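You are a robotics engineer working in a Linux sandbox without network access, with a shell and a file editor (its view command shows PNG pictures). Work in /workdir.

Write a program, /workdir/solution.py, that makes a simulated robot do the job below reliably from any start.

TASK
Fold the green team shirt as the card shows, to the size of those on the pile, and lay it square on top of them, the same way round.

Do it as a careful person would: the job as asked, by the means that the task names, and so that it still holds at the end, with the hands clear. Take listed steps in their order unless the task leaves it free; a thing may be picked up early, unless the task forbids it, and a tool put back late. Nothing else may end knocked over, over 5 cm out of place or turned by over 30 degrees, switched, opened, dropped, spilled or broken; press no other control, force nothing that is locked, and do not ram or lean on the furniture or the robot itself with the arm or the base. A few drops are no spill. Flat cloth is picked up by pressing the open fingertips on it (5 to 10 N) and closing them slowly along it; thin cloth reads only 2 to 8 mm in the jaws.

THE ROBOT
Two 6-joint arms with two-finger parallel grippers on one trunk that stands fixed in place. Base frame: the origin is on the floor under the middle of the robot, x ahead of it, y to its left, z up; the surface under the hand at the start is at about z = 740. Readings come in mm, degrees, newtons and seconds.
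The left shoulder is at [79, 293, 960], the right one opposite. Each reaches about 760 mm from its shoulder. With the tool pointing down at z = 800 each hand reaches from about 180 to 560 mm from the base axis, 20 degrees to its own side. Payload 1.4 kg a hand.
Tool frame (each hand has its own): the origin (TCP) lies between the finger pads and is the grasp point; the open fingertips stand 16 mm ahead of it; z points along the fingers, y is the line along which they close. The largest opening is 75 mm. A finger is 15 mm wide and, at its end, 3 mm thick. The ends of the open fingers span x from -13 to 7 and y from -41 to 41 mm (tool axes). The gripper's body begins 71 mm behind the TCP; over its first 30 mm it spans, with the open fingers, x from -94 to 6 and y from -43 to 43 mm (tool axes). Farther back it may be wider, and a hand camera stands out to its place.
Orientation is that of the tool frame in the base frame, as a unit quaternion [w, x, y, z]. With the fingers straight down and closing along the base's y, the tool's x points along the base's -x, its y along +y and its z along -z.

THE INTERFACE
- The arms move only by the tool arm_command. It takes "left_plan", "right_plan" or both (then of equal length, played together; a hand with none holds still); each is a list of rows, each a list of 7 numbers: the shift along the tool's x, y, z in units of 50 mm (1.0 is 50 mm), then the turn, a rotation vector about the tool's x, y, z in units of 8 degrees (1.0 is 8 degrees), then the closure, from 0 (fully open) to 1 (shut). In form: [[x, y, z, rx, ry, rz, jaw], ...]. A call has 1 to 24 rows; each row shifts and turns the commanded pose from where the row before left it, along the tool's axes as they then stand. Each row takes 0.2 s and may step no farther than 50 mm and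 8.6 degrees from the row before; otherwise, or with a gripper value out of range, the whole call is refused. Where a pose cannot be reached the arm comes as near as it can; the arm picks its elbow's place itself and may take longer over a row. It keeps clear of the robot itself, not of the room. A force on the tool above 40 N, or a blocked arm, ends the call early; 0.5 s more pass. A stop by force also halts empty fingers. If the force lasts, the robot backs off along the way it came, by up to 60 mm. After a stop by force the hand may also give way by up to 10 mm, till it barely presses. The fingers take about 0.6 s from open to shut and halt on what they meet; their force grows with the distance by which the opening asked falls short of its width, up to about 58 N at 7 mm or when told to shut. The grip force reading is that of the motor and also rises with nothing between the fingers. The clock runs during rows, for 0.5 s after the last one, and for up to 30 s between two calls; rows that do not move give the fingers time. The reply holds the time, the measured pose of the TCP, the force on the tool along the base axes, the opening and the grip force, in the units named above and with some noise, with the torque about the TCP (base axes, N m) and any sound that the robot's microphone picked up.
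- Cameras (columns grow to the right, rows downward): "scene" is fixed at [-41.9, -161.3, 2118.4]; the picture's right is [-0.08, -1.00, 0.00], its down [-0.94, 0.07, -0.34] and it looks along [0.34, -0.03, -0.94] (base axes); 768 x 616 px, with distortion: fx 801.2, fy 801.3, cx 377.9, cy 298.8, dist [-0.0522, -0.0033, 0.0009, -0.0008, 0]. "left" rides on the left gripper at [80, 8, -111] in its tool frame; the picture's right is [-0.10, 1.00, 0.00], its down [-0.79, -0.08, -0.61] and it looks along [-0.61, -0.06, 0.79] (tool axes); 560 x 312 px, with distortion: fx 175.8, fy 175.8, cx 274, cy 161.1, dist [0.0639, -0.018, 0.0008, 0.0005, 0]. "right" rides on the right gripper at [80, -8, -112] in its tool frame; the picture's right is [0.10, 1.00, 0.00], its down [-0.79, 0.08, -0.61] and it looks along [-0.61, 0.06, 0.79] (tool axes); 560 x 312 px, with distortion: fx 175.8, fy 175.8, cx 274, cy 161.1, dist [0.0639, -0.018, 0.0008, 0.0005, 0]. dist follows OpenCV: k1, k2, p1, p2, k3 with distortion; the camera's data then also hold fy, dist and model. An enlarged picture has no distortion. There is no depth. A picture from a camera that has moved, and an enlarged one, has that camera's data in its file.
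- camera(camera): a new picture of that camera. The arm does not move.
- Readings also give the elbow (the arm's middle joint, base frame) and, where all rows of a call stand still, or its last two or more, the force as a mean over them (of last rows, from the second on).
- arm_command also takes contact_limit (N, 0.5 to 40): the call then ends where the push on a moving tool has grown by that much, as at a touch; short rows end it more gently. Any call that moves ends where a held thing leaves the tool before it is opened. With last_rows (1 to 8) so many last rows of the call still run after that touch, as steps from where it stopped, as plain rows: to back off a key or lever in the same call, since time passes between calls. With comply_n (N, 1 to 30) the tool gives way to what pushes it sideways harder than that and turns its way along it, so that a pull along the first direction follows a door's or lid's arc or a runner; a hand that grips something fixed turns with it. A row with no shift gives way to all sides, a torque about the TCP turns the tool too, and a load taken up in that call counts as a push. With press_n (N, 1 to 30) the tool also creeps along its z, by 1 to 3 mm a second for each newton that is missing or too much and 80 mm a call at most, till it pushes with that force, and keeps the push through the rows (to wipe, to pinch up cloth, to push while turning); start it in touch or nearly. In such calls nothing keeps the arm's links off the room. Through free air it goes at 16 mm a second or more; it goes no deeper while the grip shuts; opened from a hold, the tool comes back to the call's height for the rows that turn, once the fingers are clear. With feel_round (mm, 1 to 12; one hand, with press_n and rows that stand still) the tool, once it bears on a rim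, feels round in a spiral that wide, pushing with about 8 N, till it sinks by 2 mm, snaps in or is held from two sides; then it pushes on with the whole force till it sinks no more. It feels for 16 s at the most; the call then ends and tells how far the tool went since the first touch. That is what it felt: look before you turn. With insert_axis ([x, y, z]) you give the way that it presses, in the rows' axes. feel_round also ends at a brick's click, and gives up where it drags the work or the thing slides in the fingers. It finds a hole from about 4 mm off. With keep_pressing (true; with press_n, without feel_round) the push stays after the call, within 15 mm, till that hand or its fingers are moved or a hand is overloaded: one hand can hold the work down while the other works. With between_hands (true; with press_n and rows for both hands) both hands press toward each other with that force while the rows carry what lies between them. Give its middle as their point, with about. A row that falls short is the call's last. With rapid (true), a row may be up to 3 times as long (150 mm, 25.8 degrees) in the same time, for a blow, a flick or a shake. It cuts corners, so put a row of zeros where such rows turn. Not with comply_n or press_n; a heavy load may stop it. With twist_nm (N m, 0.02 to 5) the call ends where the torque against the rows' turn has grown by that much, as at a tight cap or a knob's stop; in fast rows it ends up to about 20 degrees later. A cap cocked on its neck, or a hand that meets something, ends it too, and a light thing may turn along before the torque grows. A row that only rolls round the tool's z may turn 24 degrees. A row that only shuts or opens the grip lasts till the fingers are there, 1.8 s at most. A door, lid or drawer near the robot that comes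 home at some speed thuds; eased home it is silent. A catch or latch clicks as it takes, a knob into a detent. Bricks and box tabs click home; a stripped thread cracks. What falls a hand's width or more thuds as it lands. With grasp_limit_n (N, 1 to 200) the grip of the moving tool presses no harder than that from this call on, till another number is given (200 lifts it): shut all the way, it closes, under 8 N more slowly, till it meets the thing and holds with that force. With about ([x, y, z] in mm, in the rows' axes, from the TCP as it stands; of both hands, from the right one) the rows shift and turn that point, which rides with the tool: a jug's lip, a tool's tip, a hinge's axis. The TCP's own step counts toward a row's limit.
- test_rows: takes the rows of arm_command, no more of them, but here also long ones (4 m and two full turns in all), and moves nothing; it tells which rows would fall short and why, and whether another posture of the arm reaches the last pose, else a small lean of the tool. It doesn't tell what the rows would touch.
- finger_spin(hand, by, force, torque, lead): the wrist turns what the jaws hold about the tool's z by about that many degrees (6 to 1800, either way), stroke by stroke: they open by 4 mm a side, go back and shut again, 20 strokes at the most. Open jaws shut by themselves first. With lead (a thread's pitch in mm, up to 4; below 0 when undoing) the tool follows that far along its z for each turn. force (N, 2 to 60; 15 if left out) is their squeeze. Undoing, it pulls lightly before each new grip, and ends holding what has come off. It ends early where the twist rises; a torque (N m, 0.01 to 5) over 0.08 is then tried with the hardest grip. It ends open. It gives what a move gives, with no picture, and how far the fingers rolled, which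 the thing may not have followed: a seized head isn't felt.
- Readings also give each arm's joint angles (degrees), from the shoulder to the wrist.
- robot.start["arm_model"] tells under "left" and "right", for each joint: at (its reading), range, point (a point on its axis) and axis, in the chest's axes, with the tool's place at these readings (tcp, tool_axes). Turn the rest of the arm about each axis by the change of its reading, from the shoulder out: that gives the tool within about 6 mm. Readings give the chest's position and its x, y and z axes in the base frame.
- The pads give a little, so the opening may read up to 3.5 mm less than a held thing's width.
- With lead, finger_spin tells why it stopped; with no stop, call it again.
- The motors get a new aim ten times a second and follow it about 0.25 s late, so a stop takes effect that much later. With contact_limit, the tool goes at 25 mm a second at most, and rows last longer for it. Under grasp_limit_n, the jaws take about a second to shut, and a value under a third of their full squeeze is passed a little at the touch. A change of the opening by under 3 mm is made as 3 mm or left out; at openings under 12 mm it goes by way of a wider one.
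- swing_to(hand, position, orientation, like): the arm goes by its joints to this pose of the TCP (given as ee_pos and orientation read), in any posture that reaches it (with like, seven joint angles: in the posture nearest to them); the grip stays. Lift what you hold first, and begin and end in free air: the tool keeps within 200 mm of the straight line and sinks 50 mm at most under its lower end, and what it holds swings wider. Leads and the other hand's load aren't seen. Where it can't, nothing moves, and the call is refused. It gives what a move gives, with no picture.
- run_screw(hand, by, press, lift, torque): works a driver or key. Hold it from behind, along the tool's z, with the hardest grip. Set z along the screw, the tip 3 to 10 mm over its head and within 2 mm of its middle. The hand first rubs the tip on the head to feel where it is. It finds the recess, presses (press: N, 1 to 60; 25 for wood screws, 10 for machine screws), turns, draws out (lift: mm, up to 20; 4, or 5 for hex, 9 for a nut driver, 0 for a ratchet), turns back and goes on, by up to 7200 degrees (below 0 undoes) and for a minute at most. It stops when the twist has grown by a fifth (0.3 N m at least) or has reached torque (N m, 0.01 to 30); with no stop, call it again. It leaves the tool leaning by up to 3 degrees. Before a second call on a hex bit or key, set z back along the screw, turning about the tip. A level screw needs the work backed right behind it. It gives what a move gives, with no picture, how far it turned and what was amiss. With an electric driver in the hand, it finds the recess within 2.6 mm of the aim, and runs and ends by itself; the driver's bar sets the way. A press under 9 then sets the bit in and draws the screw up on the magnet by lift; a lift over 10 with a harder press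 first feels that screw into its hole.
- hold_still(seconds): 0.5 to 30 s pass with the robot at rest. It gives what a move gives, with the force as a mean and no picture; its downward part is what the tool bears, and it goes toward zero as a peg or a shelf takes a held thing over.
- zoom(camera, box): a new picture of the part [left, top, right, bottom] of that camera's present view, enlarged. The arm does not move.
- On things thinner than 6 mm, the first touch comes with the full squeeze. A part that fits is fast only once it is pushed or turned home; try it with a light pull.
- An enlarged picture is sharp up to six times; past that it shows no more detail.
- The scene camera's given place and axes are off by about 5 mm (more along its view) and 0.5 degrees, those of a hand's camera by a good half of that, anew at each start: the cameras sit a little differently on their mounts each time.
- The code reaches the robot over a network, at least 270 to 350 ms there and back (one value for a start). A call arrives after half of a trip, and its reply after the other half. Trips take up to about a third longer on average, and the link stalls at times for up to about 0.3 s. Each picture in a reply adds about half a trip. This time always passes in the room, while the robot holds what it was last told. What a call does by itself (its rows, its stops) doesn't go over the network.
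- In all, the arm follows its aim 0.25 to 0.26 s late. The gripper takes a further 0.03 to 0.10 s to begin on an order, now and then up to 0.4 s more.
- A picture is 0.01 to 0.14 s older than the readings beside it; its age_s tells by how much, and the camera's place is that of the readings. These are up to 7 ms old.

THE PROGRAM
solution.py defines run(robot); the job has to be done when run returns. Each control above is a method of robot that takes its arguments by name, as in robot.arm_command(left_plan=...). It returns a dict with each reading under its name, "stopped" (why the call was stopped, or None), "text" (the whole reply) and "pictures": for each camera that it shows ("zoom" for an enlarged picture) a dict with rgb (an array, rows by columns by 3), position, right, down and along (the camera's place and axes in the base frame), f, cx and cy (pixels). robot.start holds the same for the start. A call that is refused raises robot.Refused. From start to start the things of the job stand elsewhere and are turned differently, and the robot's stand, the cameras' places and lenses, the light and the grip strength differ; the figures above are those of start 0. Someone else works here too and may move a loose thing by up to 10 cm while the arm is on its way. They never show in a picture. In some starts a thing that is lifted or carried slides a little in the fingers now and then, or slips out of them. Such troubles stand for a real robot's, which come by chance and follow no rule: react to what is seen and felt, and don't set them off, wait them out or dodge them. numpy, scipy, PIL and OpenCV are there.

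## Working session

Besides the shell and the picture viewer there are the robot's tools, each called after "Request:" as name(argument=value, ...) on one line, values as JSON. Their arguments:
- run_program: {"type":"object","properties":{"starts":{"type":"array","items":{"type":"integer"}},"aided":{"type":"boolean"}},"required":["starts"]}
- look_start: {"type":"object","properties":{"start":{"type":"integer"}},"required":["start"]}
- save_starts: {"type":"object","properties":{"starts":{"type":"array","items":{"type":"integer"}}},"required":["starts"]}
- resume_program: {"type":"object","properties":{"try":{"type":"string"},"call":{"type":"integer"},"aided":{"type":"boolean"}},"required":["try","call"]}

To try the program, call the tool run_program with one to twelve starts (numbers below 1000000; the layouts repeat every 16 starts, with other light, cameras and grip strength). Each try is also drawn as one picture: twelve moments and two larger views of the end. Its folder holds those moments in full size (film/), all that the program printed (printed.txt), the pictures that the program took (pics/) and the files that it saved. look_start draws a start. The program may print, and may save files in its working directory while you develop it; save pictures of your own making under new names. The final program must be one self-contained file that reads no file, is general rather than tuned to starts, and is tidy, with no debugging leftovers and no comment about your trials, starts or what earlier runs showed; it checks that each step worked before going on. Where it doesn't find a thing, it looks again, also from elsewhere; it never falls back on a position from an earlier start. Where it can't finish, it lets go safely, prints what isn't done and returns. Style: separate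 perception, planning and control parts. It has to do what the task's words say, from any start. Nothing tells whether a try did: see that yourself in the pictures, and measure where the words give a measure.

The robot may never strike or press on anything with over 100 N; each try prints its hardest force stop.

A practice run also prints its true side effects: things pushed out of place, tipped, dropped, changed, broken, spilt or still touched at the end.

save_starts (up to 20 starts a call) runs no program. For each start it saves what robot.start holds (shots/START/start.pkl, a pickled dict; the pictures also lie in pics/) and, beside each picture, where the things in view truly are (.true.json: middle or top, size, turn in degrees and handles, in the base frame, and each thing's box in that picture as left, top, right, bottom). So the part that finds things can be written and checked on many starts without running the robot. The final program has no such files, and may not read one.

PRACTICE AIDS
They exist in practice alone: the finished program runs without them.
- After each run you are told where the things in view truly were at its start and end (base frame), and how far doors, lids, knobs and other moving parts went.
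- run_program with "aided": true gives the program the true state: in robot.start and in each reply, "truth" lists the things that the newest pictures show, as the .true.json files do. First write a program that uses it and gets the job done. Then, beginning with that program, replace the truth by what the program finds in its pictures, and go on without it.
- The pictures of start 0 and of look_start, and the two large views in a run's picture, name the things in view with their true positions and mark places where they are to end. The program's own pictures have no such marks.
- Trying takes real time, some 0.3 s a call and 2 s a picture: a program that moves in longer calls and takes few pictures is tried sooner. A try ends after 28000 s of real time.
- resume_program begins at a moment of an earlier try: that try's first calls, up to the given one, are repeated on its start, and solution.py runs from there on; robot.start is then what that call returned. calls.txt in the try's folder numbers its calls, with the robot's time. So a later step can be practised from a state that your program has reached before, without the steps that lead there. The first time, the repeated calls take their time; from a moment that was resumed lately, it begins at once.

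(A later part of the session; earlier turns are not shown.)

```bash
cd /workdir && cat src/e_job.py
```

```text
# ----------------------------------------------------------------- the job

SURVEY = [                  # x, y, z, yaw, lean, roll of the left hand; mirrored
    (310, 240, 990, -15, -12, 0), (400, 150, 890, 25, 5, -15), (470, 150, 880, -80, 18, 12),
    (330, 170, 900, -85, -10, 0), (300, 230, 970, -45, 25, -14), (390, 260, 985, 10, 12, 18),
    (320, 140, 875, -10, -15, 10), (300, 300, 1000, 25, -20, 0),
]
PARK = {hand: Pose(np.array([300.0, 480.0 * s, 980.0]), orient((20 * s, 10, 0)), OPEN)
        for hand, s in SIDE.items()}
PILE_PRINT = np.array([-34.0, 1.0])           # the disc from a piled shirt's middle
TRIES = 3


class Job:
    def __init__(self, robot):
        self.body = Body(robot)
        self.arms = self.body.arms
        self.pile = None

    # Looking

    def look(self, *names):
        """New views, with the pile left out of what counts as the shirt."""
        return self.without_pile(self.body.look(*names))

    def without_pile(self, views):
        corners = CORNERS * (FOLDED[:2] / 2 + 22)
        for view in views:
            view.hide([self.pile.at(u, v, z) for u, v in corners for z in (5, TABLE - self.pile.origin[2])])
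        return views

    def look_from(self, spots, scene=True, gap=OPEN):
        """Send hands to a point each, at about the given angles, and look."""
        goals = {}
        for hand, (point, wish) in spots.items():
            angles, = steer(self.arms[hand], point, wish, [(10, 3), (6, 6), (8, 4)])
            goals[hand] = placed(point, orient(angles), gap)
        self.body.go(goals)
        return self.body.look(*goals, *["scene"] * scene)

    def find_pile(self, views):
        """Take the pile's place from the print on its top shirt, if that shows."""
        near, radius = (self.pile.origin, 170) if self.pile else ((400, 0), 900)
        top = self.pile.origin[2] if self.pile else TABLE + 3 * FOLDED[2]
        mark = locate_print(views, top, near, radius)
        if mark:
            top = TABLE + FOLDED[2] * max(round((mark.origin[2] - TABLE) / FOLDED[2]), 1)
            mark = locate_print(views, top, near, radius, doubt=0.5)
        if mark:
            self.pile = mark.moved(*-PILE_PRINT)
        return mark is not None

    def survey(self):
        """Find the spread shirt and the pile, and the errors of arms and cameras."""
        for attempt in range(TRIES):
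            views = []
            for x, y, z, yaw, lean, roll in SURVEY:
                views += self.look_from({hand: (np.array([x + 15 * attempt, y * s, z - 16]), (yaw * s, lean, roll * s))
                                         for hand, s in SIDE.items()}, scene=False)
            self.body.go(PARK)
            views += self.body.look("scene", *SIDE)
            self.pile = None
            if not self.find_pile(views):
                continue
            rough, _ = search(cloth_map(self.without_pile(views), RIM), spread_outline(),
                              np.arange(-180, 180, 6), (300, 0), 450)
            shirt = fit_outline(views, rough, spread_outline, calibrate=True,
                                gates=(35, 28, 22, 17, 13, 10, 7, 5, 4, 4)).frame
            self.find_pile(views)
            if max(mismatch([view], shirt, spread_outline(), RIM)[0] for view in views[:-3]) < 25:
                return shirt
        raise GiveUp("I did not find the spread shirt and the pile")

    def refind(self, views, frame, shape, size=(), leeway=(), height=RIM, turn=15, radius=120):
        """Fit an outline anew near where it was last known to lie."""
        rough, _ = search(cloth_map(views, height), shape(size),
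                          frame.yaw + np.arange(-turn, turn + 1, 3), frame.origin, radius)
        return fit_outline(views, rough, shape, size, leeway, height)

    def find_spread(self, shirt):
        views = self.look_from({hand: (shirt.at(110, 150 * s, 230), (shirt.yaw - 20 * s, -5, 0))
                                for hand, s in SIDE.items()})
        return self.refind(self.without_pile(views), shirt, spread_outline).frame

    # Steps

    def bring_within_reach(self, shirt):
        for _ in range(TRIES):
            shift = choose_shift(self.arms, shirt)
            if not shift.any():
                break
            arm, path = plan_slide(self.arms, shirt, shift)
            self.stroke(arm, path, 6)
            shirt = self.find_spread(shirt.moved(*shift))
        return shirt

    def stroke(self, arm, path, force, touch=fingertips, amends=0):
        """Press the fingers on the cloth and draw them along a path.

        The soft arm lags under a load; amends is how often that is made up for.
        """
        hand, first, last = arm.hand, path[0], shifted(path[-1], 4 * UP)
        above = shifted(first, 70 * UP)
        self.body.go({hand: above, OTHER[hand]: PARK[OTHER[hand]]})
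        down = [pressed(arm, pose, force, touch) for pose in path]
        self.body.play({hand: line(above, first, 4) + line(first, down[0], 2) + down + down[-1:]})
        for _ in range(amends):
            aim, lag = self.body.aim(hand), (touching(last, touch) - touching(self.body.pose(hand), touch)) * [1, 1, 0]
            if 4 < norm(lag) < 60:
                self.body.play({hand: line(aim, shifted(aim, lag), 3)})
        self.body.play({hand: line(self.body.aim(hand), down[-1], 2) + line(down[-1], last, 2)
                        + line(last, shifted(last, 70 * UP), 3)})

    def flip(self, plan):
        """Pinch part of the shirt, turn it over and let it go."""
        hand = plan.grip.arm.hand
        self.body.go({OTHER[hand]: PARK[OTHER[hand]]})
        self.body.hover([plan.grip])
        if not self.body.pinch([plan.grip], TUNE.force):
            raise GiveUp("the fingers took no cloth")
        self.body.play({hand: line(self.body.aim(hand), plan.carry[0], 2) + plan.carry[1:] + plan.release})

    def fold_sides(self, shirt):
        for side in (1, -1):
            self.flip(best_plan(plan_sleeve, self.arms, shirt, side))
        return self.find_strip(shirt)

    def find_strip(self, shirt):
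        views = self.look_from({hand: (shirt.at(130, 140 * s, 215), (shirt.yaw - 25 * s, -5, 0))
                                for hand, s in SIDE.items()})
        views += self.look_from({hand: (shirt.at(70, 135 * s, 140), (shirt.yaw - 90 * s, 22, 0))
                                 for hand, s in SIDE.items()}, scene=False)
        return fit_outline(self.without_pile(views), shirt, strip_outline, [FOLDED[1]] * 2, [30] * 2,
                           TABLE + 9, (30, 22, 15, 10, 7, 6))

    def take_edge(self, edge, outward, width, force, bite=BITE):
        """Pinch an edge near both its ends."""
        for lean in (19, 22, 25, 28, 32):
            grips = plan_edge_grips(self.arms, edge, outward, width, lean, bite)
            if outward > 0 and any(grip.angles[2] for grip in grips.values()):
                continue
            if self.body.reaches({hand: [shifted(pose, -8 * SIDE[hand] * edge.v)
                                         for pose in (g.pose(70), g.pose(30), g.pose(), g.pose(8, 0))]
                                  for hand, g in grips.items()}):
                break
        self.body.hover(grips.values())
        if not self.body.pinch(grips.values(), force):
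            raise GiveUp("the fingers did not take the edge")
        return grips

    def fold_hem(self, strip):
        frame = strip.frame
        grips = self.take_edge(frame, -1, strip.size[0], TUNE.hforce)
        lifted = (265 - frame.origin[0]) / frame.u[0]
        share = np.linspace(0, 1, 12)
        self.body.play(plan_pair(grips, frame.at(BITE + (lifted - BITE) * share, 0, 8 + (TUNE.H - 8) * share), frame.yaw))
        views = self.look("scene", *SIDE)
        drawn = frame.moved(lifted + 552 - TUNE.H - 481)
        top = fit_outline(views, drawn, lambda _: collar_outline(strip.size), height=TABLE + 5,
                          gates=(35, 25, 18, 12, 8, 6)).frame
        end, aside = frame.uv(top.at(TUNE.uend - BITE, 0))
        fold, hang = frame.uv(top.at(498 - FOLDED[0] + 10, 0))[0], FOLDED[0] - BITE - 10
        angle = np.linspace(0, np.pi / 2, 13)
        u = np.r_[lifted, (lifted + fold) / 2, fold + (end - fold) * np.sin(angle), end + 15 + TUNE.hsweep]
        z = np.r_[TUNE.H, (TUNE.H + hang) / 2, TUNE.hz1 + (hang - TUNE.hz1) * np.cos(angle), TUNE.hz1]
        paths = plan_pair(grips, frame.at(u, np.linspace(0, aside + TUNE.aside, len(u)), z), frame.yaw)
        self.body.play({hand: path[:-1] for hand, path in paths.items()})
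        for hand, (*_, last, swept) in paths.items():
            swept, opened = shifted(swept, gap=30.0), shifted(last, 15 * frame.u, 30.0)
            paths[hand] = (line(last, opened, 2) + [opened] + line(opened, swept, 3)
                           + line(swept, shifted(swept, 50 * UP - 30 * frame.u), 2))
        self.body.play(paths)
        D.snap(self, "hem free", top, top.at(400, 0), 170)
        return self.find_packet(top.moved(498 - FOLDED[0] / 2), FOLDED[:2], 9)

    def find_packet(self, guess, size, turn):
        x, y, _ = guess.origin
        views = self.look_from({hand: (np.array([x - 40, y + 135 * s, TABLE + 190]), (-55 * s, 0, 0))
                                for hand, s in SIDE.items()})
        return self.refind(self.without_pile(views), guess, packet_outline, size, (15, 15), TABLE + 13, turn, 90)

    def look_at_print(self, pile):
        """Views of the top of the pile from close by, with both hands if they reach."""
        spots = {hand: (pile.at(-25, 105 * s, 150), (pile.yaw - 90 * s, 18, 0)) for hand, s in SIDE.items()}
        if norm(spots["left"][0] - BASE["left"]) < 620:
            return self.look_from(spots)
        views = []
        self.body.go({"left": PARK["left"]})
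        for u, v, z, yaw in ((-40, 70, 170, -35), (-20, -30, 150, 25)):
            point = pile.at(u, v, z)
            point[0] = max(point[0], 300)
            views += self.look_from({"right": (point, (bearing(point - BASE["right"]) + yaw, -20, 0))}, scene=not views)
        return views

    def check_pile(self):
        if not self.find_pile(self.look_at_print(self.pile)):
            raise GiveUp("I lost sight of the pile")

    def turn_packet(self, packet, place):
        """Turn the packet round on the table, out of the way of the pile's place."""
        goal = choose_turning_place(place)
        for _ in range(TRIES):
            paths = {arm: plan_spin(arm, packet.frame, goal) for arm in self.arms.values()}
            arm = max(paths, key=lambda a: min(stroke_room(a, paths[a]), ROOM - 3) + SIDE[a.hand] / 2)
            self.stroke(arm, paths[arm], TUNE.spinforce)
            packet = self.find_packet(goal, packet.size, 36)
            if (abs(wrap(packet.frame.yaw - goal.yaw)) < 25 and clearance(packet.frame, place) > 30
                    and edge_room(self.arms, fold_edge(packet), 1) > 3):
                return packet
        raise GiveUp("the packet did not turn round")

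    def fetch_pile(self, place):
        """Slide the pile to where both hands reach it."""
        arm = self.arms["right"]
        for _ in range(TRIES):
            if lay_room(self.arms, self.pile) >= 3:
                return
            self.stroke(arm, plan_drag(arm, self.pile, place, 0), TUNE.inforce, amends=2)
            self.pile = place
            self.check_pile()
            D.snap(self, "fetched", self.pile, self.pile.at(0, 0, 0), 200)
        if lay_room(self.arms, self.pile) < 0:
            raise GiveUp("the pile did not come within reach")

    def lay_on_pile(self, packet):
        edge = fold_edge(packet)
        grips = self.take_edge(edge, 1, packet.size[1], TUNE.cforce, TUNE.bite)
        D.snap(self, "pinched", packet.frame, packet.frame.at(-30, 0), 170)
        lift, carry, lay = plan_lay(grips, edge, self.pile)
        self.body.play({hand: line(self.body.aim(hand), path[0], 2) + path[1:] for hand, path in lift.items()})
        D.snap(self, "hanging", edge.moved(-110), edge.at(-110, 0, 180), 190, "left")
        self.body.play(carry)
        D.snap(self, "carried", self.pile, self.pile.at(140, 0, 100), 190)
        self.body.play(lay)
        D.snap(self, "laid", self.pile, self.pile.at(0, 0, 20), 170)
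        onward = -self.pile.u
        self.body.play({hand: letting_go(path[-1], onward, TUNE.sweep, -15 * onward) for hand, path in lay.items()})

    def find_laid(self, pile):
        """The frame of the shirt that lies on the pile, from its print."""
        mark = locate_print(self.look_at_print(pile), pile.origin[2] + 25, pile.origin, 150, 6)
        D.snap(self, "seen", pile, pile.at(0, 0, 20), 170)
        if not mark:
            raise GiveUp("the chest print does not show on top of the pile")
        return mark.moved(*-PILE_PRINT)

    def return_pile(self, laid, home):
        """Slide the pile back, with the shirt on it."""
        arm, touch = self.arms["right"], blades if TUNE.blades else fingertips
        skew = wrap(self.pile.yaw - laid.yaw)
        offset = laid.uv(self.pile.origin)
        for attempt in range(TRIES):
            if norm(home.uv(self.pile.origin)) < 12 and abs(wrap(home.yaw - self.pile.yaw)) < 10:
                return
            self.stroke(arm, plan_drag(arm, self.pile, home, TUNE.outz, touch), TUNE.outforce, touch, 2)
            laid = self.find_laid(home)
            self.pile = Frame(laid.at(*offset), laid.yaw + skew, home.origin[2])

    def do(self):
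        shirt = self.bring_within_reach(self.survey())
        packet = self.fold_hem(self.fold_sides(shirt))
        place = self.pile if lay_room(self.arms, self.pile) >= 4 else choose_pile_place(self.arms, self.pile)
        log("place", place)
        packet = self.turn_packet(packet, place)
        self.check_pile()
        home = self.pile
        self.fetch_pile(place)
        self.lay_on_pile(packet)
        self.return_pile(self.find_laid(self.pile), home)
        self.body.go(PARK)
        D.snap(self, "end", self.pile, self.pile.at(0, 0, 0), 170)


def run(robot):
    job = Job(robot)
    try:
        job.do()
    except (GiveUp, Stopped) as trouble:
        print("Not done:", trouble)
        job.body.let_go(SIDE)
```

```bash
cd /workdir && ls runs | sed 's/_start.*//' | uniq -c | tr '\n' ' '; ls runs | grep -E '^01[01]' | tr '\n' ' '; cat dev/replay.py dev/zz.py dev/zs.py dev/sim.py dev/mock.py dev/ed.py; ls old
```

```text
      1 002       3 003      12 004      12 005       9 006      12 007      12 008      12 009      12 010      12 011       1 012       1 013      12 014      12 015      12 016 010_start16 010_start17 010_start18 010_start19 010_start21 010_start22 010_start23 010_start24 010_start26 010_start28 010_start46 010_start59 011_start16 011_start17 011_start18 011_start19 011_start20 011_start22 011_start24 011_start25 011_start26 011_start27 011_start28 011_start29 import sys,glob,re,pickle,json,os; sys.path.insert(0,'/workdir/dev')
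from pf import *
exec(''.join(open(f).read() for f in sorted(glob.glob('/workdir/src/[a-e]_*.py'))+['/workdir/dev/tune.py']))
np.set_printoptions(precision=1,suppress=True,linewidth=220)
class Run:
    def __init__(s,d):
        s.d=d; s.L=open(d+'/log.txt').read(); s.pf=picfile(d); st=pickle.load(open(d+'/state.pkl','rb'))
        s.arms={h:Arm(h) for h in SIDE}; s.cams={'scene':SceneCamera()}; s.cams['scene'].error[:]=st['errors']['scene']
        for h in SIDE:
            s.arms[h].error[:]=st['errors'][h]; c=HandCamera.__new__(HandCamera); c.arm=s.arms[h]; c.error=c.arm.error; c.offset,c.axes=st['mounts'][h]; s.cams[h]=c
        s.pile=st['pile'] and Frame(st['pile'][0],st['pile'][1],st['pile'][0][2])
    def steps(s,name):
        out=[]
        for m in re.finditer(name+r' c(\d+)-(\d+).*?-> (.*)',s.L):
            g=re.search(r'x (-?\d+), y (-?\d+), turned (-?[\d.]+)',m.group(3))
            out.append((int(m.group(1)),int(m.group(2)),g and Frame([float(g.group(1)),float(g.group(2))],float(g.group(3))),m.group(3)))
        return out
    def files(s,a,b): return [f for n,f in s.pf.items() if a<n<=b]
    def views(s,a,b,hide=True):
        V=[]
        for f in s.files(a,b):
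            n=f[:-4].split('_')[-1]; v=View(s.cams['scene' if n=='zoom' else n],loadpic(f[:-4])); v.file=f; V.append(v)
        if hide: j=Job.__new__(Job); j.pile=s.pile; j.without_pile(V)
        return V
def topview(v,F,z,hu=170,hv=170,res=.8,u0=0):
    U,V=np.meshgrid(np.arange(u0+hu,u0-hu,-res),np.arange(hv,-hv,-res),indexing='ij')
    im=v.from_above(v.rgb,F.at(U,V,z-F.origin[2])); im=(255*(np.clip(im,0,255)/255.)**.7).astype(np.uint8)
    px=lambda uv:np.c_[(hv-uv[:,1])/res,(u0+hu-uv[:,0])/res]
    return np.ascontiguousarray(im),px
"""python zz.py run name[#i][:cam] cols W k... : one snap per start, as a grid"""
import sys,subprocess
from PIL import Image
run,name,cols,W=sys.argv[1],sys.argv[2],int(sys.argv[3]),int(sys.argv[4]); ks=sys.argv[5:]
if not ks:
    import glob; ks=sorted((d.split('start')[1] for d in glob.glob(f'/workdir/runs/{run}_start*')),key=int)
subprocess.run(['python','/workdir/dev/zs.py',run,name,str(W),*ks],check=True)
im=Image.open('/tmp/a.png'); w=im.size[0]; rows=-(-len(ks)//cols); o=Image.new('RGB',(cols*w,rows*W))
for i in range(len(ks)): o.paste(im.crop((0,i*W,w,(i+1)*W)),((i%cols)*w,(i//cols)*W))
o.save('/tmp/a.png')
"""python zs.py run names(comma) W k... : zoom snaps by name; name:cam for a hand picture just before it"""
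import sys; sys.path.insert(0,'/workdir/dev')
from pf import *
run,names,W=sys.argv[1],sys.argv[2].split(','),int(sys.argv[3]); ims=[]
for k in sys.argv[4:]:
    d=f'runs/{run}_start{k}'; L=open(d+'/log.txt').read(); pf=picfile(d); v=(re.findall('VARIANT (.*)',L) or [''])[0]
    for n in names:
        n,_,cam=n.replace('_',' ').partition(':'); n,_,i=n.partition('#'); m=re.findall('snap '+n+r' c(\d+)',L); i=int(i or -1)
        if not m or i>=len(m): ims.append(Image.new('RGB',(W,W))); continue
        c=int(m[i]); f=[f for q,f in pf.items() if q<=c and (cam or 'zoom') in f][-1]; im=Image.open(f).convert('RGB')
        if cam: im=im.crop((110,0,450,312))
        im=Image.fromarray((255*(np.array(im)/255.)**.7).astype(np.uint8)).resize((W,W),Image.BICUBIC); ImageDraw.Draw(im).text((4,4),f'{k} {n} {v}',fill=(255,0,0)); ims.append(im)
sheet(ims,len(names))
"""Kinematic dry run: renders flat outlines for the cameras, checks rows."""
import sys,os,pickle,json,numpy as np,cv2
sys.path.insert(0,'/workdir/dev')
from scipy.spatial.transform import Rotation
from util import truth
os.makedirs('/tmp/dry',exist_ok=True); os.chdir('/tmp/dry')
def dry(k):
    os.environ['START']=str(k); G={}; exec(open('/workdir/solution.py').read(),G); Frame=G['Frame']; T=truth(k%16)
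    S=pickle.load(open(f'/workdir/shots/{k%16}/start.pkl','rb')); t=max(T[1:],key=lambda x:x['centre'][2]); pile=Frame(t['centre'],t['yaw']+90,802); shirt=G['true_frame'](T[0])
    class R:
        class Refused(Exception): pass
        start=S; st=dict(S,stopped=None,text='')
        def arm_command(s,**k):
            for h in ('left','right'):
                if h+'_plan' not in k: continue
                rows=k[h+'_plan']; assert 1<=len(rows)<=24; q=s.st[h+'_orientation']; A=Rotation.from_quat([*q[1:],q[0]]); p=np.array(s.st[h+'_ee_pos'])
                for r in rows:
                    assert np.linalg.norm(r[:3])<=1 and np.linalg.norm(r[3:6])<=1.07 and 0<=r[6]<=1
                    p=p+A.apply(np.array(r[:3])*50); A=A*Rotation.from_rotvec(np.radians(r[3:6])*8)
                    m=G['Arm'](h).margin(p,A.as_matrix())
                    if m<0: G['log']('   !!margin',h,p.round(),round(m))
                q=A.as_quat(); s.st=dict(s.st); s.st[h+'_ee_pos']=p; s.st[h+'_orientation']=[q[3],*q[:3]]; s.st[h+'_opening']=max(3,75*(1-r[6]))
            return s.st
        def test_rows(s,**k): return {'text':'every row is in reach'}
        def camera(s,camera): return S
        def zoom(s,**k): return S
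    Job=G['Job']; Fit=G['Fit']
    def find_pile(s,v): s.pile=s.pile or pile; return True
    Job.find_pile=find_pile
    G['search']=lambda seen,o,yaws,near,radius:((shirt if radius>400 else Frame(near,np.mean(yaws))),1.)
    G['fit_outline']=lambda v,f,shape,size=(),*a,**k:Fit(f,np.array(size,float),np.ones(3),np.full(len(shape(size)),30))
    G['mismatch']=lambda *a,**k:(0,0); G['locate_print']=lambda v,h,near,*a,**k:Frame(Frame(near,pile.yaw).at(-34,1),G['D'].yaw,830)
    lp=Job.look_at_print
    def look_at_print(s,p): G['D'].yaw=p.yaw; return lp(s,p)
    Job.look_at_print=look_at_print
    G['log']('==== start',k); G['run'](R())
if os.path.exists('log.txt'): os.remove('log.txt')
for k in sys.argv[1:]: dry(int(k))
import sys,pickle,json,runpy,numpy as np
class M:
    def __init__(s,k):
        s.start=pickle.load(open(f'/workdir/shots/{k}/start.pkl','rb')); s.start['truth']=json.load(open(f'/workdir/shots/{k}/pics/000_scene.true.json'))['things']; s.rows=0
    def arm_command(s,**k):
        for h in ('left_plan','right_plan'):
            if h in k:
                assert 1<=len(k[h])<=24
                for r in k[h]: assert np.linalg.norm(r[:3])<=1 and np.linalg.norm(r[3:6])<=1.07 and 0<=r[6]<=1
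        return s.start
    def camera(s,**k): return s.start
    def test_rows(s,**k): return {'text':'every row is in reach'}
    def zoom(s,**k): return s.start
for k in sys.argv[1:]:
    print('start',k); runpy.run_path('/workdir/solution.py')['run'](M(k))
A,B,P,C,J=['/workdir/src/'+n for n in ('a_geometry.py','b_perception.py','c_planning.py','d_control.py','e_job.py')]; T='/workdir/dev/tune.py'
def sub(f,a,b):
    s=open(f).read(); assert s.count(a)==1,(f,a,s.count(a)); open(f,'w').write(s.replace(a,b))
def between(f,a,z,b):
    s=open(f).read(); i=s.index(a); k=s.index(z,i) if z else len(s); open(f,'w').write(s[:i]+b+s[k:])
src015
```

```bash
cd /workdir && cut -c1-260 runs/016_start213/log.txt | grep -v '^  c' | head -70
```

```text
VARIANT (8, 1, 12, 2, 30, 25, 6, 34, 34, 8)
find_pile c28-28 cpu 0.2 -> True
    pile x 319, y -304, turned -10.4 z 803 | true x 323, y -308, turned -10.0 {2: (323, -308, 792, -10), 1: (324, -322, 771, -9), 0: (331, -318, 750, -12)}
   fit 19 views; from x 184, y 124, turned 6.0 -> x 194, y 126, turned 3.9 size [] doubt [5.3 5.2 0.4] support [323  51  74  82  81 113  28  41  56  49  44  32 165 136 116 213  80 641   0]
find_pile c28-28 cpu 0.2 -> True
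    pile x 327, y -303, turned -9.4 z 803 | true x 323, y -308, turned -10.0 {2: (323, -308, 792, -10), 1: (324, -322, 771, -9), 0: (331, -318, 750, -12)}
survey c0-28 cpu 1.7 -> x 194, y 126, turned 3.9 z 740
    true own [[4,-183,2],[1,182,3],[386,277,3],[392,-272,3],[486,3,2]] top 7 corners [[1,182,3],[4,-183,2],[392,-272,3],[386,277,3],[486,3,2]] top 7
    errors [-0.2 -0.1  0.5 -2.5 -0.4  2.3 -1.8 -0.2 -1.1 -2.2 -0.7 -4.4] [ 0.2  0.   1.1 -1.7 -0.7 -0.6  1.2  1.2  4.5 -2.   2.3 -1.7] [ 0.1 -0.6 -5.5 -0.   0.2 -0.1]
stroke c28-31 cpu 0.1 -> None
   fit 3 views; from x 232, y 124, turned 3.9 -> x 235, y 128, turned 3.3 size [] doubt [0.5 0.6 0.2] support [ 81   7  30  14  14  17   2   5   7  11   7   6  29  12   8  11   9 115 127]
find_spread c31-35 cpu 0.1 -> x 235, y 128, turned 3.3 z 740
    true own [[0,-181,2],[0,179,2],[384,272,1],[385,-274,1],[485,-1,2]] top 7 corners [[0,179,2],[0,-181,2],[385,-274,1],[384,272,1],[485,-1,2]] top 7
flip c35-40 cpu 0.1 -> None
flip c40-45 cpu 0.1 -> None
   fit 5 views; from x 235, y 128, turned 3.3 -> x 240, y 125, turned 3.3 size [210.4 193.5] doubt [0.5 0.5 0.1] support [201  95   1   0   2   0   0   0   2   0 110 220 134]
find_strip c45-52 cpu 0.1 -> x 240, y 125, turned 3.3 size [210.4 193.5] doubt [0.5 0.5 0.1] support [201  95   1   0   2   0   0   0   2   0 110 220 134]
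    true own [[4,-76,7],[8,94,8],[370,-11,21],[392,27,11],[476,-4,2]] top 44 corners [[-1,101,5],[2,-110,11],[468,-99,3],[473,92,5],[476,-4,2]] top 44
   test every row is in reach
take_edge c52-55 cpu 0.1 -> {'left': <<run_path>.Grip object at 0x7f9720570bd0>, 'right': <<run_path>.Grip o
   fit 3 views; from x 66, y 115, turned 3.3 -> x 59, y 100, turned 5.4 size [] doubt [0.6 3.9 0.5] support [16  4  3  7 14 12  9  3  6 26  0]
  snap hem free c62 own [[475,-81,22],[484,90,28],[377,-7,19],[398,31,9],[484,1,2]] top 38 corners [[263,105,15],[258,-100,16],[490,-95,18],[495,99,20],[484,1,2]] top 38
   fit 3 views; from x 432, y 140, turned 5.4 -> x 425, y 136, turned 4.9 size [225.4 201.7] doubt [0.9 0.5 0.4] support [ 6 35  1 42  3 72  5 84]
find_packet c62-66 cpu 0.1 -> x 425, y 136, turned 4.9 size [225.4 201.7] doubt [0.9 0.5 0.4] support [ 6 35  1 42  3 72  5 84]
    true own [[108,-82,22],[115,89,28],[9,-9,19],[30,29,9],[115,0,2]] top 38 corners [[-106,102,15],[-109,-102,16],[122,-96,18],[126,99,20],[115,0,2]] top 38
place x 380, y -160, turned -9.4
stroke c66-70 cpu 0.1 -> None
   fit 3 views; from x 376, y 148, turned -168.0 -> x 371, y 145, turned -168.2 size [234.3 202.1] doubt [0.8 0.6 0.4] support [ 5 74  4 60  8 48  5 39]
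find_packet c70-74 cpu 0.1 -> x 371, y 145, turned -168.2 size [234.3 202.1] doubt [0.8 0.6 0.4] support [ 5 74  4 60  8 48  5 39]
    true own [[108,-78,17],[110,88,26],[6,-8,16],[25,30,9],[111,0,2]] top 35 corners [[121,-94,23],[118,99,19],[-111,100,17],[-110,-102,16],[111,0,2]] top 35
stroke c74-77 cpu 0.1 -> None
   fit 3 views; from x 376, y 140, turned 162.0 -> x 373, y 142, turned 162.5 size [232.8 204.6] doubt [0.7 0.6 0.4] support [ 4 80  5 62  5 23  2 57]
find_packet c77-81 cpu 0.1 -> x 373, y 142, turned 162.5 size [232.8 204.6] doubt [0.7 0.6 0.4] support [ 4 80  5 62  5 23  2 57]
    true own [[107,-79,18],[112,87,25],[5,-9,17],[27,29,9],[112,-1,2]] top 34 corners [[119,99,18],[-109,101,17],[-111,-103,16],[119,-93,24],[112,-1,2]] top 34
find_pile c85-85 cpu 0.0 -> True
    pile x 326, y -304, turned -11.1 z 803 | true x 323, y -308, turned -10.0 {2: (323, -308, 792, -10), 1: (324, -322, 771, -9), 0: (331, -318, 750, -12)}
check_pile c81-85 cpu 0.1 -> None
    pile x 326, y -304, turned -11.1 z 803 | true x 323, y -308, turned -10.0 {2: (323, -308, 792, -10), 1: (324, -322, 771, -9), 0: (331, -318, 750, -12)}
stroke c85-89 cpu 0.0 -> None
find_pile c93-93 cpu 0.1 -> True
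    pile x 379, y -182, turned -1.8 z 803 | true x 376, y -185, turned -1.0 {2: (376, -185, 792, -1), 1: (376, -198, 771, -1), 0: (382, -195, 750, -3)}
check_pile c89-93 cpu 0.1 -> None
    pile x 379, y -182, turned -1.8 z 803 | true x 376, y -185, turned -1.0 {2: (376, -185, 792, -1), 1: (376, -198, 771, -1), 0: (382, -195, 750, -3)}
  snap fetched c94 own [[-97,429,-44],[-147,270,-37],[-18,333,-45],[-49,303,-53],[-123,355,-60]] top -28 corners [[-157,261,-44],[62,197,-45],[119,393,-46],[-106,446,-38],[-123,355,-60]] top -28
   test every row is in reach
take_edge c94-97 cpu 0.1 -> {'left': <<run_path>.Grip object at 0x7f97205712d0>, 'right': <<run_path>.Grip o
  snap pinched c98 own [[97,-79,18],[101,88,27],[-4,-9,16],[17,29,9],[102,0,2]] top 34 corners [[109,102,21],[-98,95,11],[-99,-98,1],[111,-93,25],[102,0,2]] top 34
  snap hanging c101 own [[-37,84,104],[-32,-73,87],[-14,5,177],[-10,-31,163],[6,5,82]] top 324 corners [[-56,-92,97],[6,-97,256],[1,102,136],[-47,104,102],[6,5,82]] top 324
  snap carried c103 own [[107,75,6],[111,-75,0],[132,7,79],[134,-26,66],[145,0,-9]] top 231 corners [[83,-91,11],[156,-96,167],[161,92,169],[96,98,5],[145,0,-9]] top 231
  snap laid c105 own [[110,69,7],[107,-98,6],[34,8,7],[45,-30,6],[119,-4,0]] top 47 corners [[-103,-93,42],[108,-110,10],[106,109,2],[-95,97,34],[119,-4,0]] top 47
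  snap seen c111 own [[110,69,7],[107,-98,6],[34,8,7],[45,-30,5],[119,-4,0]] top 34 corners [[-114,-100,23],[109,-110,10],[106,109,1],[-107,94,23],[119,-4,0]] top 34
find_laid c106-111 cpu 0.1 -> x 402, y -188, turned -3.0 z 827
    print at [23.1 -5.3] -1.1 true [[-112,-95,24],[110,-108,11],[110,111,2],[-103,99,24],[122,-3,0]] top 35 [[114,71,8],[109,-96,7],[37,11,8],[47,-27,6],[122,-3,0]] top 35 {2: (376, -185, 792, -1), 1: (376, -198, 771, -1), 0: (382, -195, 750, -3)}
stroke c111-115 cpu 0.1 -> None
  snap seen c120 own [[113,81,7],[109,-91,5],[35,15,7],[49,-19,4],[123,-2,-1]] top 32 corners [[-115,-92,17],[110,-105,12],[108,121,3],[-105,101,24],[123,-2,-1]] top 32
find_laid c115-120 cpu 0.1 -> x 348, y -311, turned -13.6 z 826
    print at [ -26.3 -130.3] -11.8 true [[-117,-97,18],[107,-114,13],[109,112,4],[-103,97,25],[122,-11,-1]] top 33 [[114,72,8],[107,-100,6],[34,7,8],[47,-27,5],[122,-11,-1]] top 33 {2: (328, -297, 792, -10), 1: (327, -317, 771, -9), 0: (333, -314, 750, -12)}
  snap end c122 own [[111,81,7],[111,-91,5],[34,13,7],[49,-21,4],[122,-2,-1]] top 32 corners [[-112,-98,17],[112,-105,12],[105,120,3],[-107,96,24],[122,-2,-1]] top 32
```

```bash
cd /workdir && python dev/zz.py 016 end 4 400 && cp /tmp/a.png /tmp/end.png; python dev/zz.py 016 hem_free 4 400 && cp /tmp/a.png /tmp/hem.png; grep -h -A1 '^find_strip' runs/016_*/log.txt | cut -c1-210
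```

```text
find_strip c38-45 cpu 0.1 -> x 239, y 57, turned 0.2 size [220.2 206.3] doubt [0.5 0.5 0.1] support [200 102   1   0   2   3   0   0   2   3 111 215 134]
    true own [[10,-94,7],[11,103,10],[378,-32,20],[385,32,26],[480,7,2]] top 28 corners [[3,109,5],[6,-107,7],[466,-107,4],[476,103,4],[480,7,2]] top 28
--
find_strip c38-45 cpu 0.1 -> x 269, y 124, turned -0.4 size [223.4 192.7] doubt [0.4 0.5 0.1] support [214 121   3   0   5   5   0   0   2   2  96 237 136]
    true own [[1,-91,7],[4,103,8],[370,-27,18],[387,26,17],[472,0,2]] top 36 corners [[-4,110,4],[-1,-108,15],[463,-95,4],[471,96,4],[472,0,2]] top 36
--
find_strip c45-52 cpu 0.1 -> x 235, y -25, turned -4.5 size [231.9 206.2] doubt [0.5 0.5 0.1] support [192 112   3   1   0   1   0   0   1   0  98 220 139]
    true own [[10,-95,7],[18,102,6],[383,-44,20],[375,14,29],[485,9,2]] top 40 corners [[10,-115,15],[466,-113,9],[481,104,5],[9,112,10],[485,9,2]] top 40
--
find_strip c38-45 cpu 0.1 -> x 250, y 49, turned 2.9 size [201.1 196.9] doubt [0.5 0.5 0.1] support [227 121   0   0   3   0   0   0   1   0 120 228 131]
    true own [[-1,-94,11],[-1,88,6],[374,-21,19],[376,50,21],[470,7,2]] top 28 corners [[-7,102,15],[-5,-102,11],[459,-99,3],[465,103,4],[470,7,2]] top 28
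--
find_strip c38-45 cpu 0.1 -> x 223, y 2, turned 11.4 size [220.1 202.9] doubt [0.5 0.5 0.1] support [195 101   1   0   0   0   0   0   0   0  97 196 102]
    true own [[11,-98,8],[14,105,10],[384,-26,20],[390,32,23],[483,8,2]] top 27 corners [[6,110,5],[8,-107,17],[468,-107,4],[477,104,5],[483,8,2]] top 27
--
find_strip c45-52 cpu 0.1 -> x 240, y 125, turned 3.3 size [210.4 193.5] doubt [0.5 0.5 0.1] support [201  95   1   0   2   0   0   0   2   0 110 220 134]
    true own [[4,-76,7],[8,94,8],[370,-11,21],[392,27,11],[476,-4,2]] top 44 corners [[-1,101,5],[2,-110,11],[468,-99,3],[473,92,5],[476,-4,2]] top 44
--
find_strip c45-52 cpu 0.1 -> x 238, y 62, turned -7.2 size [207.8 205.7] doubt [0.5 0.5 0.1] support [238 119   1   0   0   0   0   1   1   4 121 245 138]
    true own [[13,-94,8],[10,86,7],[379,-18,14],[383,27,44],[482,0,2]] top 44 corners [[6,-103,8],[469,-111,10],[475,96,3],[6,103,14],[482,0,2]] top 44
--
find_strip c45-52 cpu 0.1 -> x 259, y 204, turned -11.6 size [209.6 197.2] doubt [0.5 0.5 0.1] support [191 131   0   0   3   3   0   0   4   3 101 210 130]
    true own [[15,-78,7],[18,92,10],[404,-6,17],[398,21,30],[488,-4,2]] top 38 corners [[11,-107,2],[477,-108,6],[483,92,5],[11,99,4],[488,-4,2]] top 38
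--
find_strip c38-45 cpu 0.1 -> x 281, y 53, turned 3.2 size [218.5 206.6] doubt [0.5 0.5 0.1] support [235 100   0   1   0   0   0   1   0   0 112 227 115]
    true own [[9,-99,8],[12,101,10],[379,-36,20],[393,28,13],[481,4,2]] top 26 corners [[5,106,5],[7,-109,6],[462,-116,10],[475,99,4],[481,4,2]] top 26
--
find_strip c38-45 cpu 0.1 -> x 261, y -7, turned 14.8 size [222.1 206.2] doubt [0.5 0.5 0.1] support [239 117   1   1   0   0   0   0   0   0 104 217 158]
    true own [[16,-98,7],[19,100,7],[380,-56,14],[392,24,30],[489,1,2]] top 32 corners [[12,108,14],[12,-111,7],[474,-115,4],[483,96,6],[489,1,2]] top 32
--
find_strip c45-52 cpu 0.1 -> x 241, y -71, turned -0.1 size [211.6 209.3] doubt [0.5 0.5 0.1] support [235 126   1   1   0   0   0   0   0   0 101 236 142]
    true own [[10,-99,7],[15,96,7],[386,-49,15],[372,13,29],[484,10,2]] top 43 corners [[6,107,13],[9,-108,12],[465,-110,10],[478,105,4],[484,10,2]] top 43
--
find_strip c45-52 cpu 0.1 -> x 234, y 20, turned -1.2 size [220.4 210.5] doubt [0.5 0.5 0.1] support [229 107   0   0   0   0   0   0   0   0 101 238 158]
    true own [[18,-101,7],[18,95,6],[385,-42,20],[379,9,31],[490,7,2]] top 40 corners [[12,108,7],[16,-111,13],[474,-108,2],[486,102,5],[490,7,2]] top 40
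```

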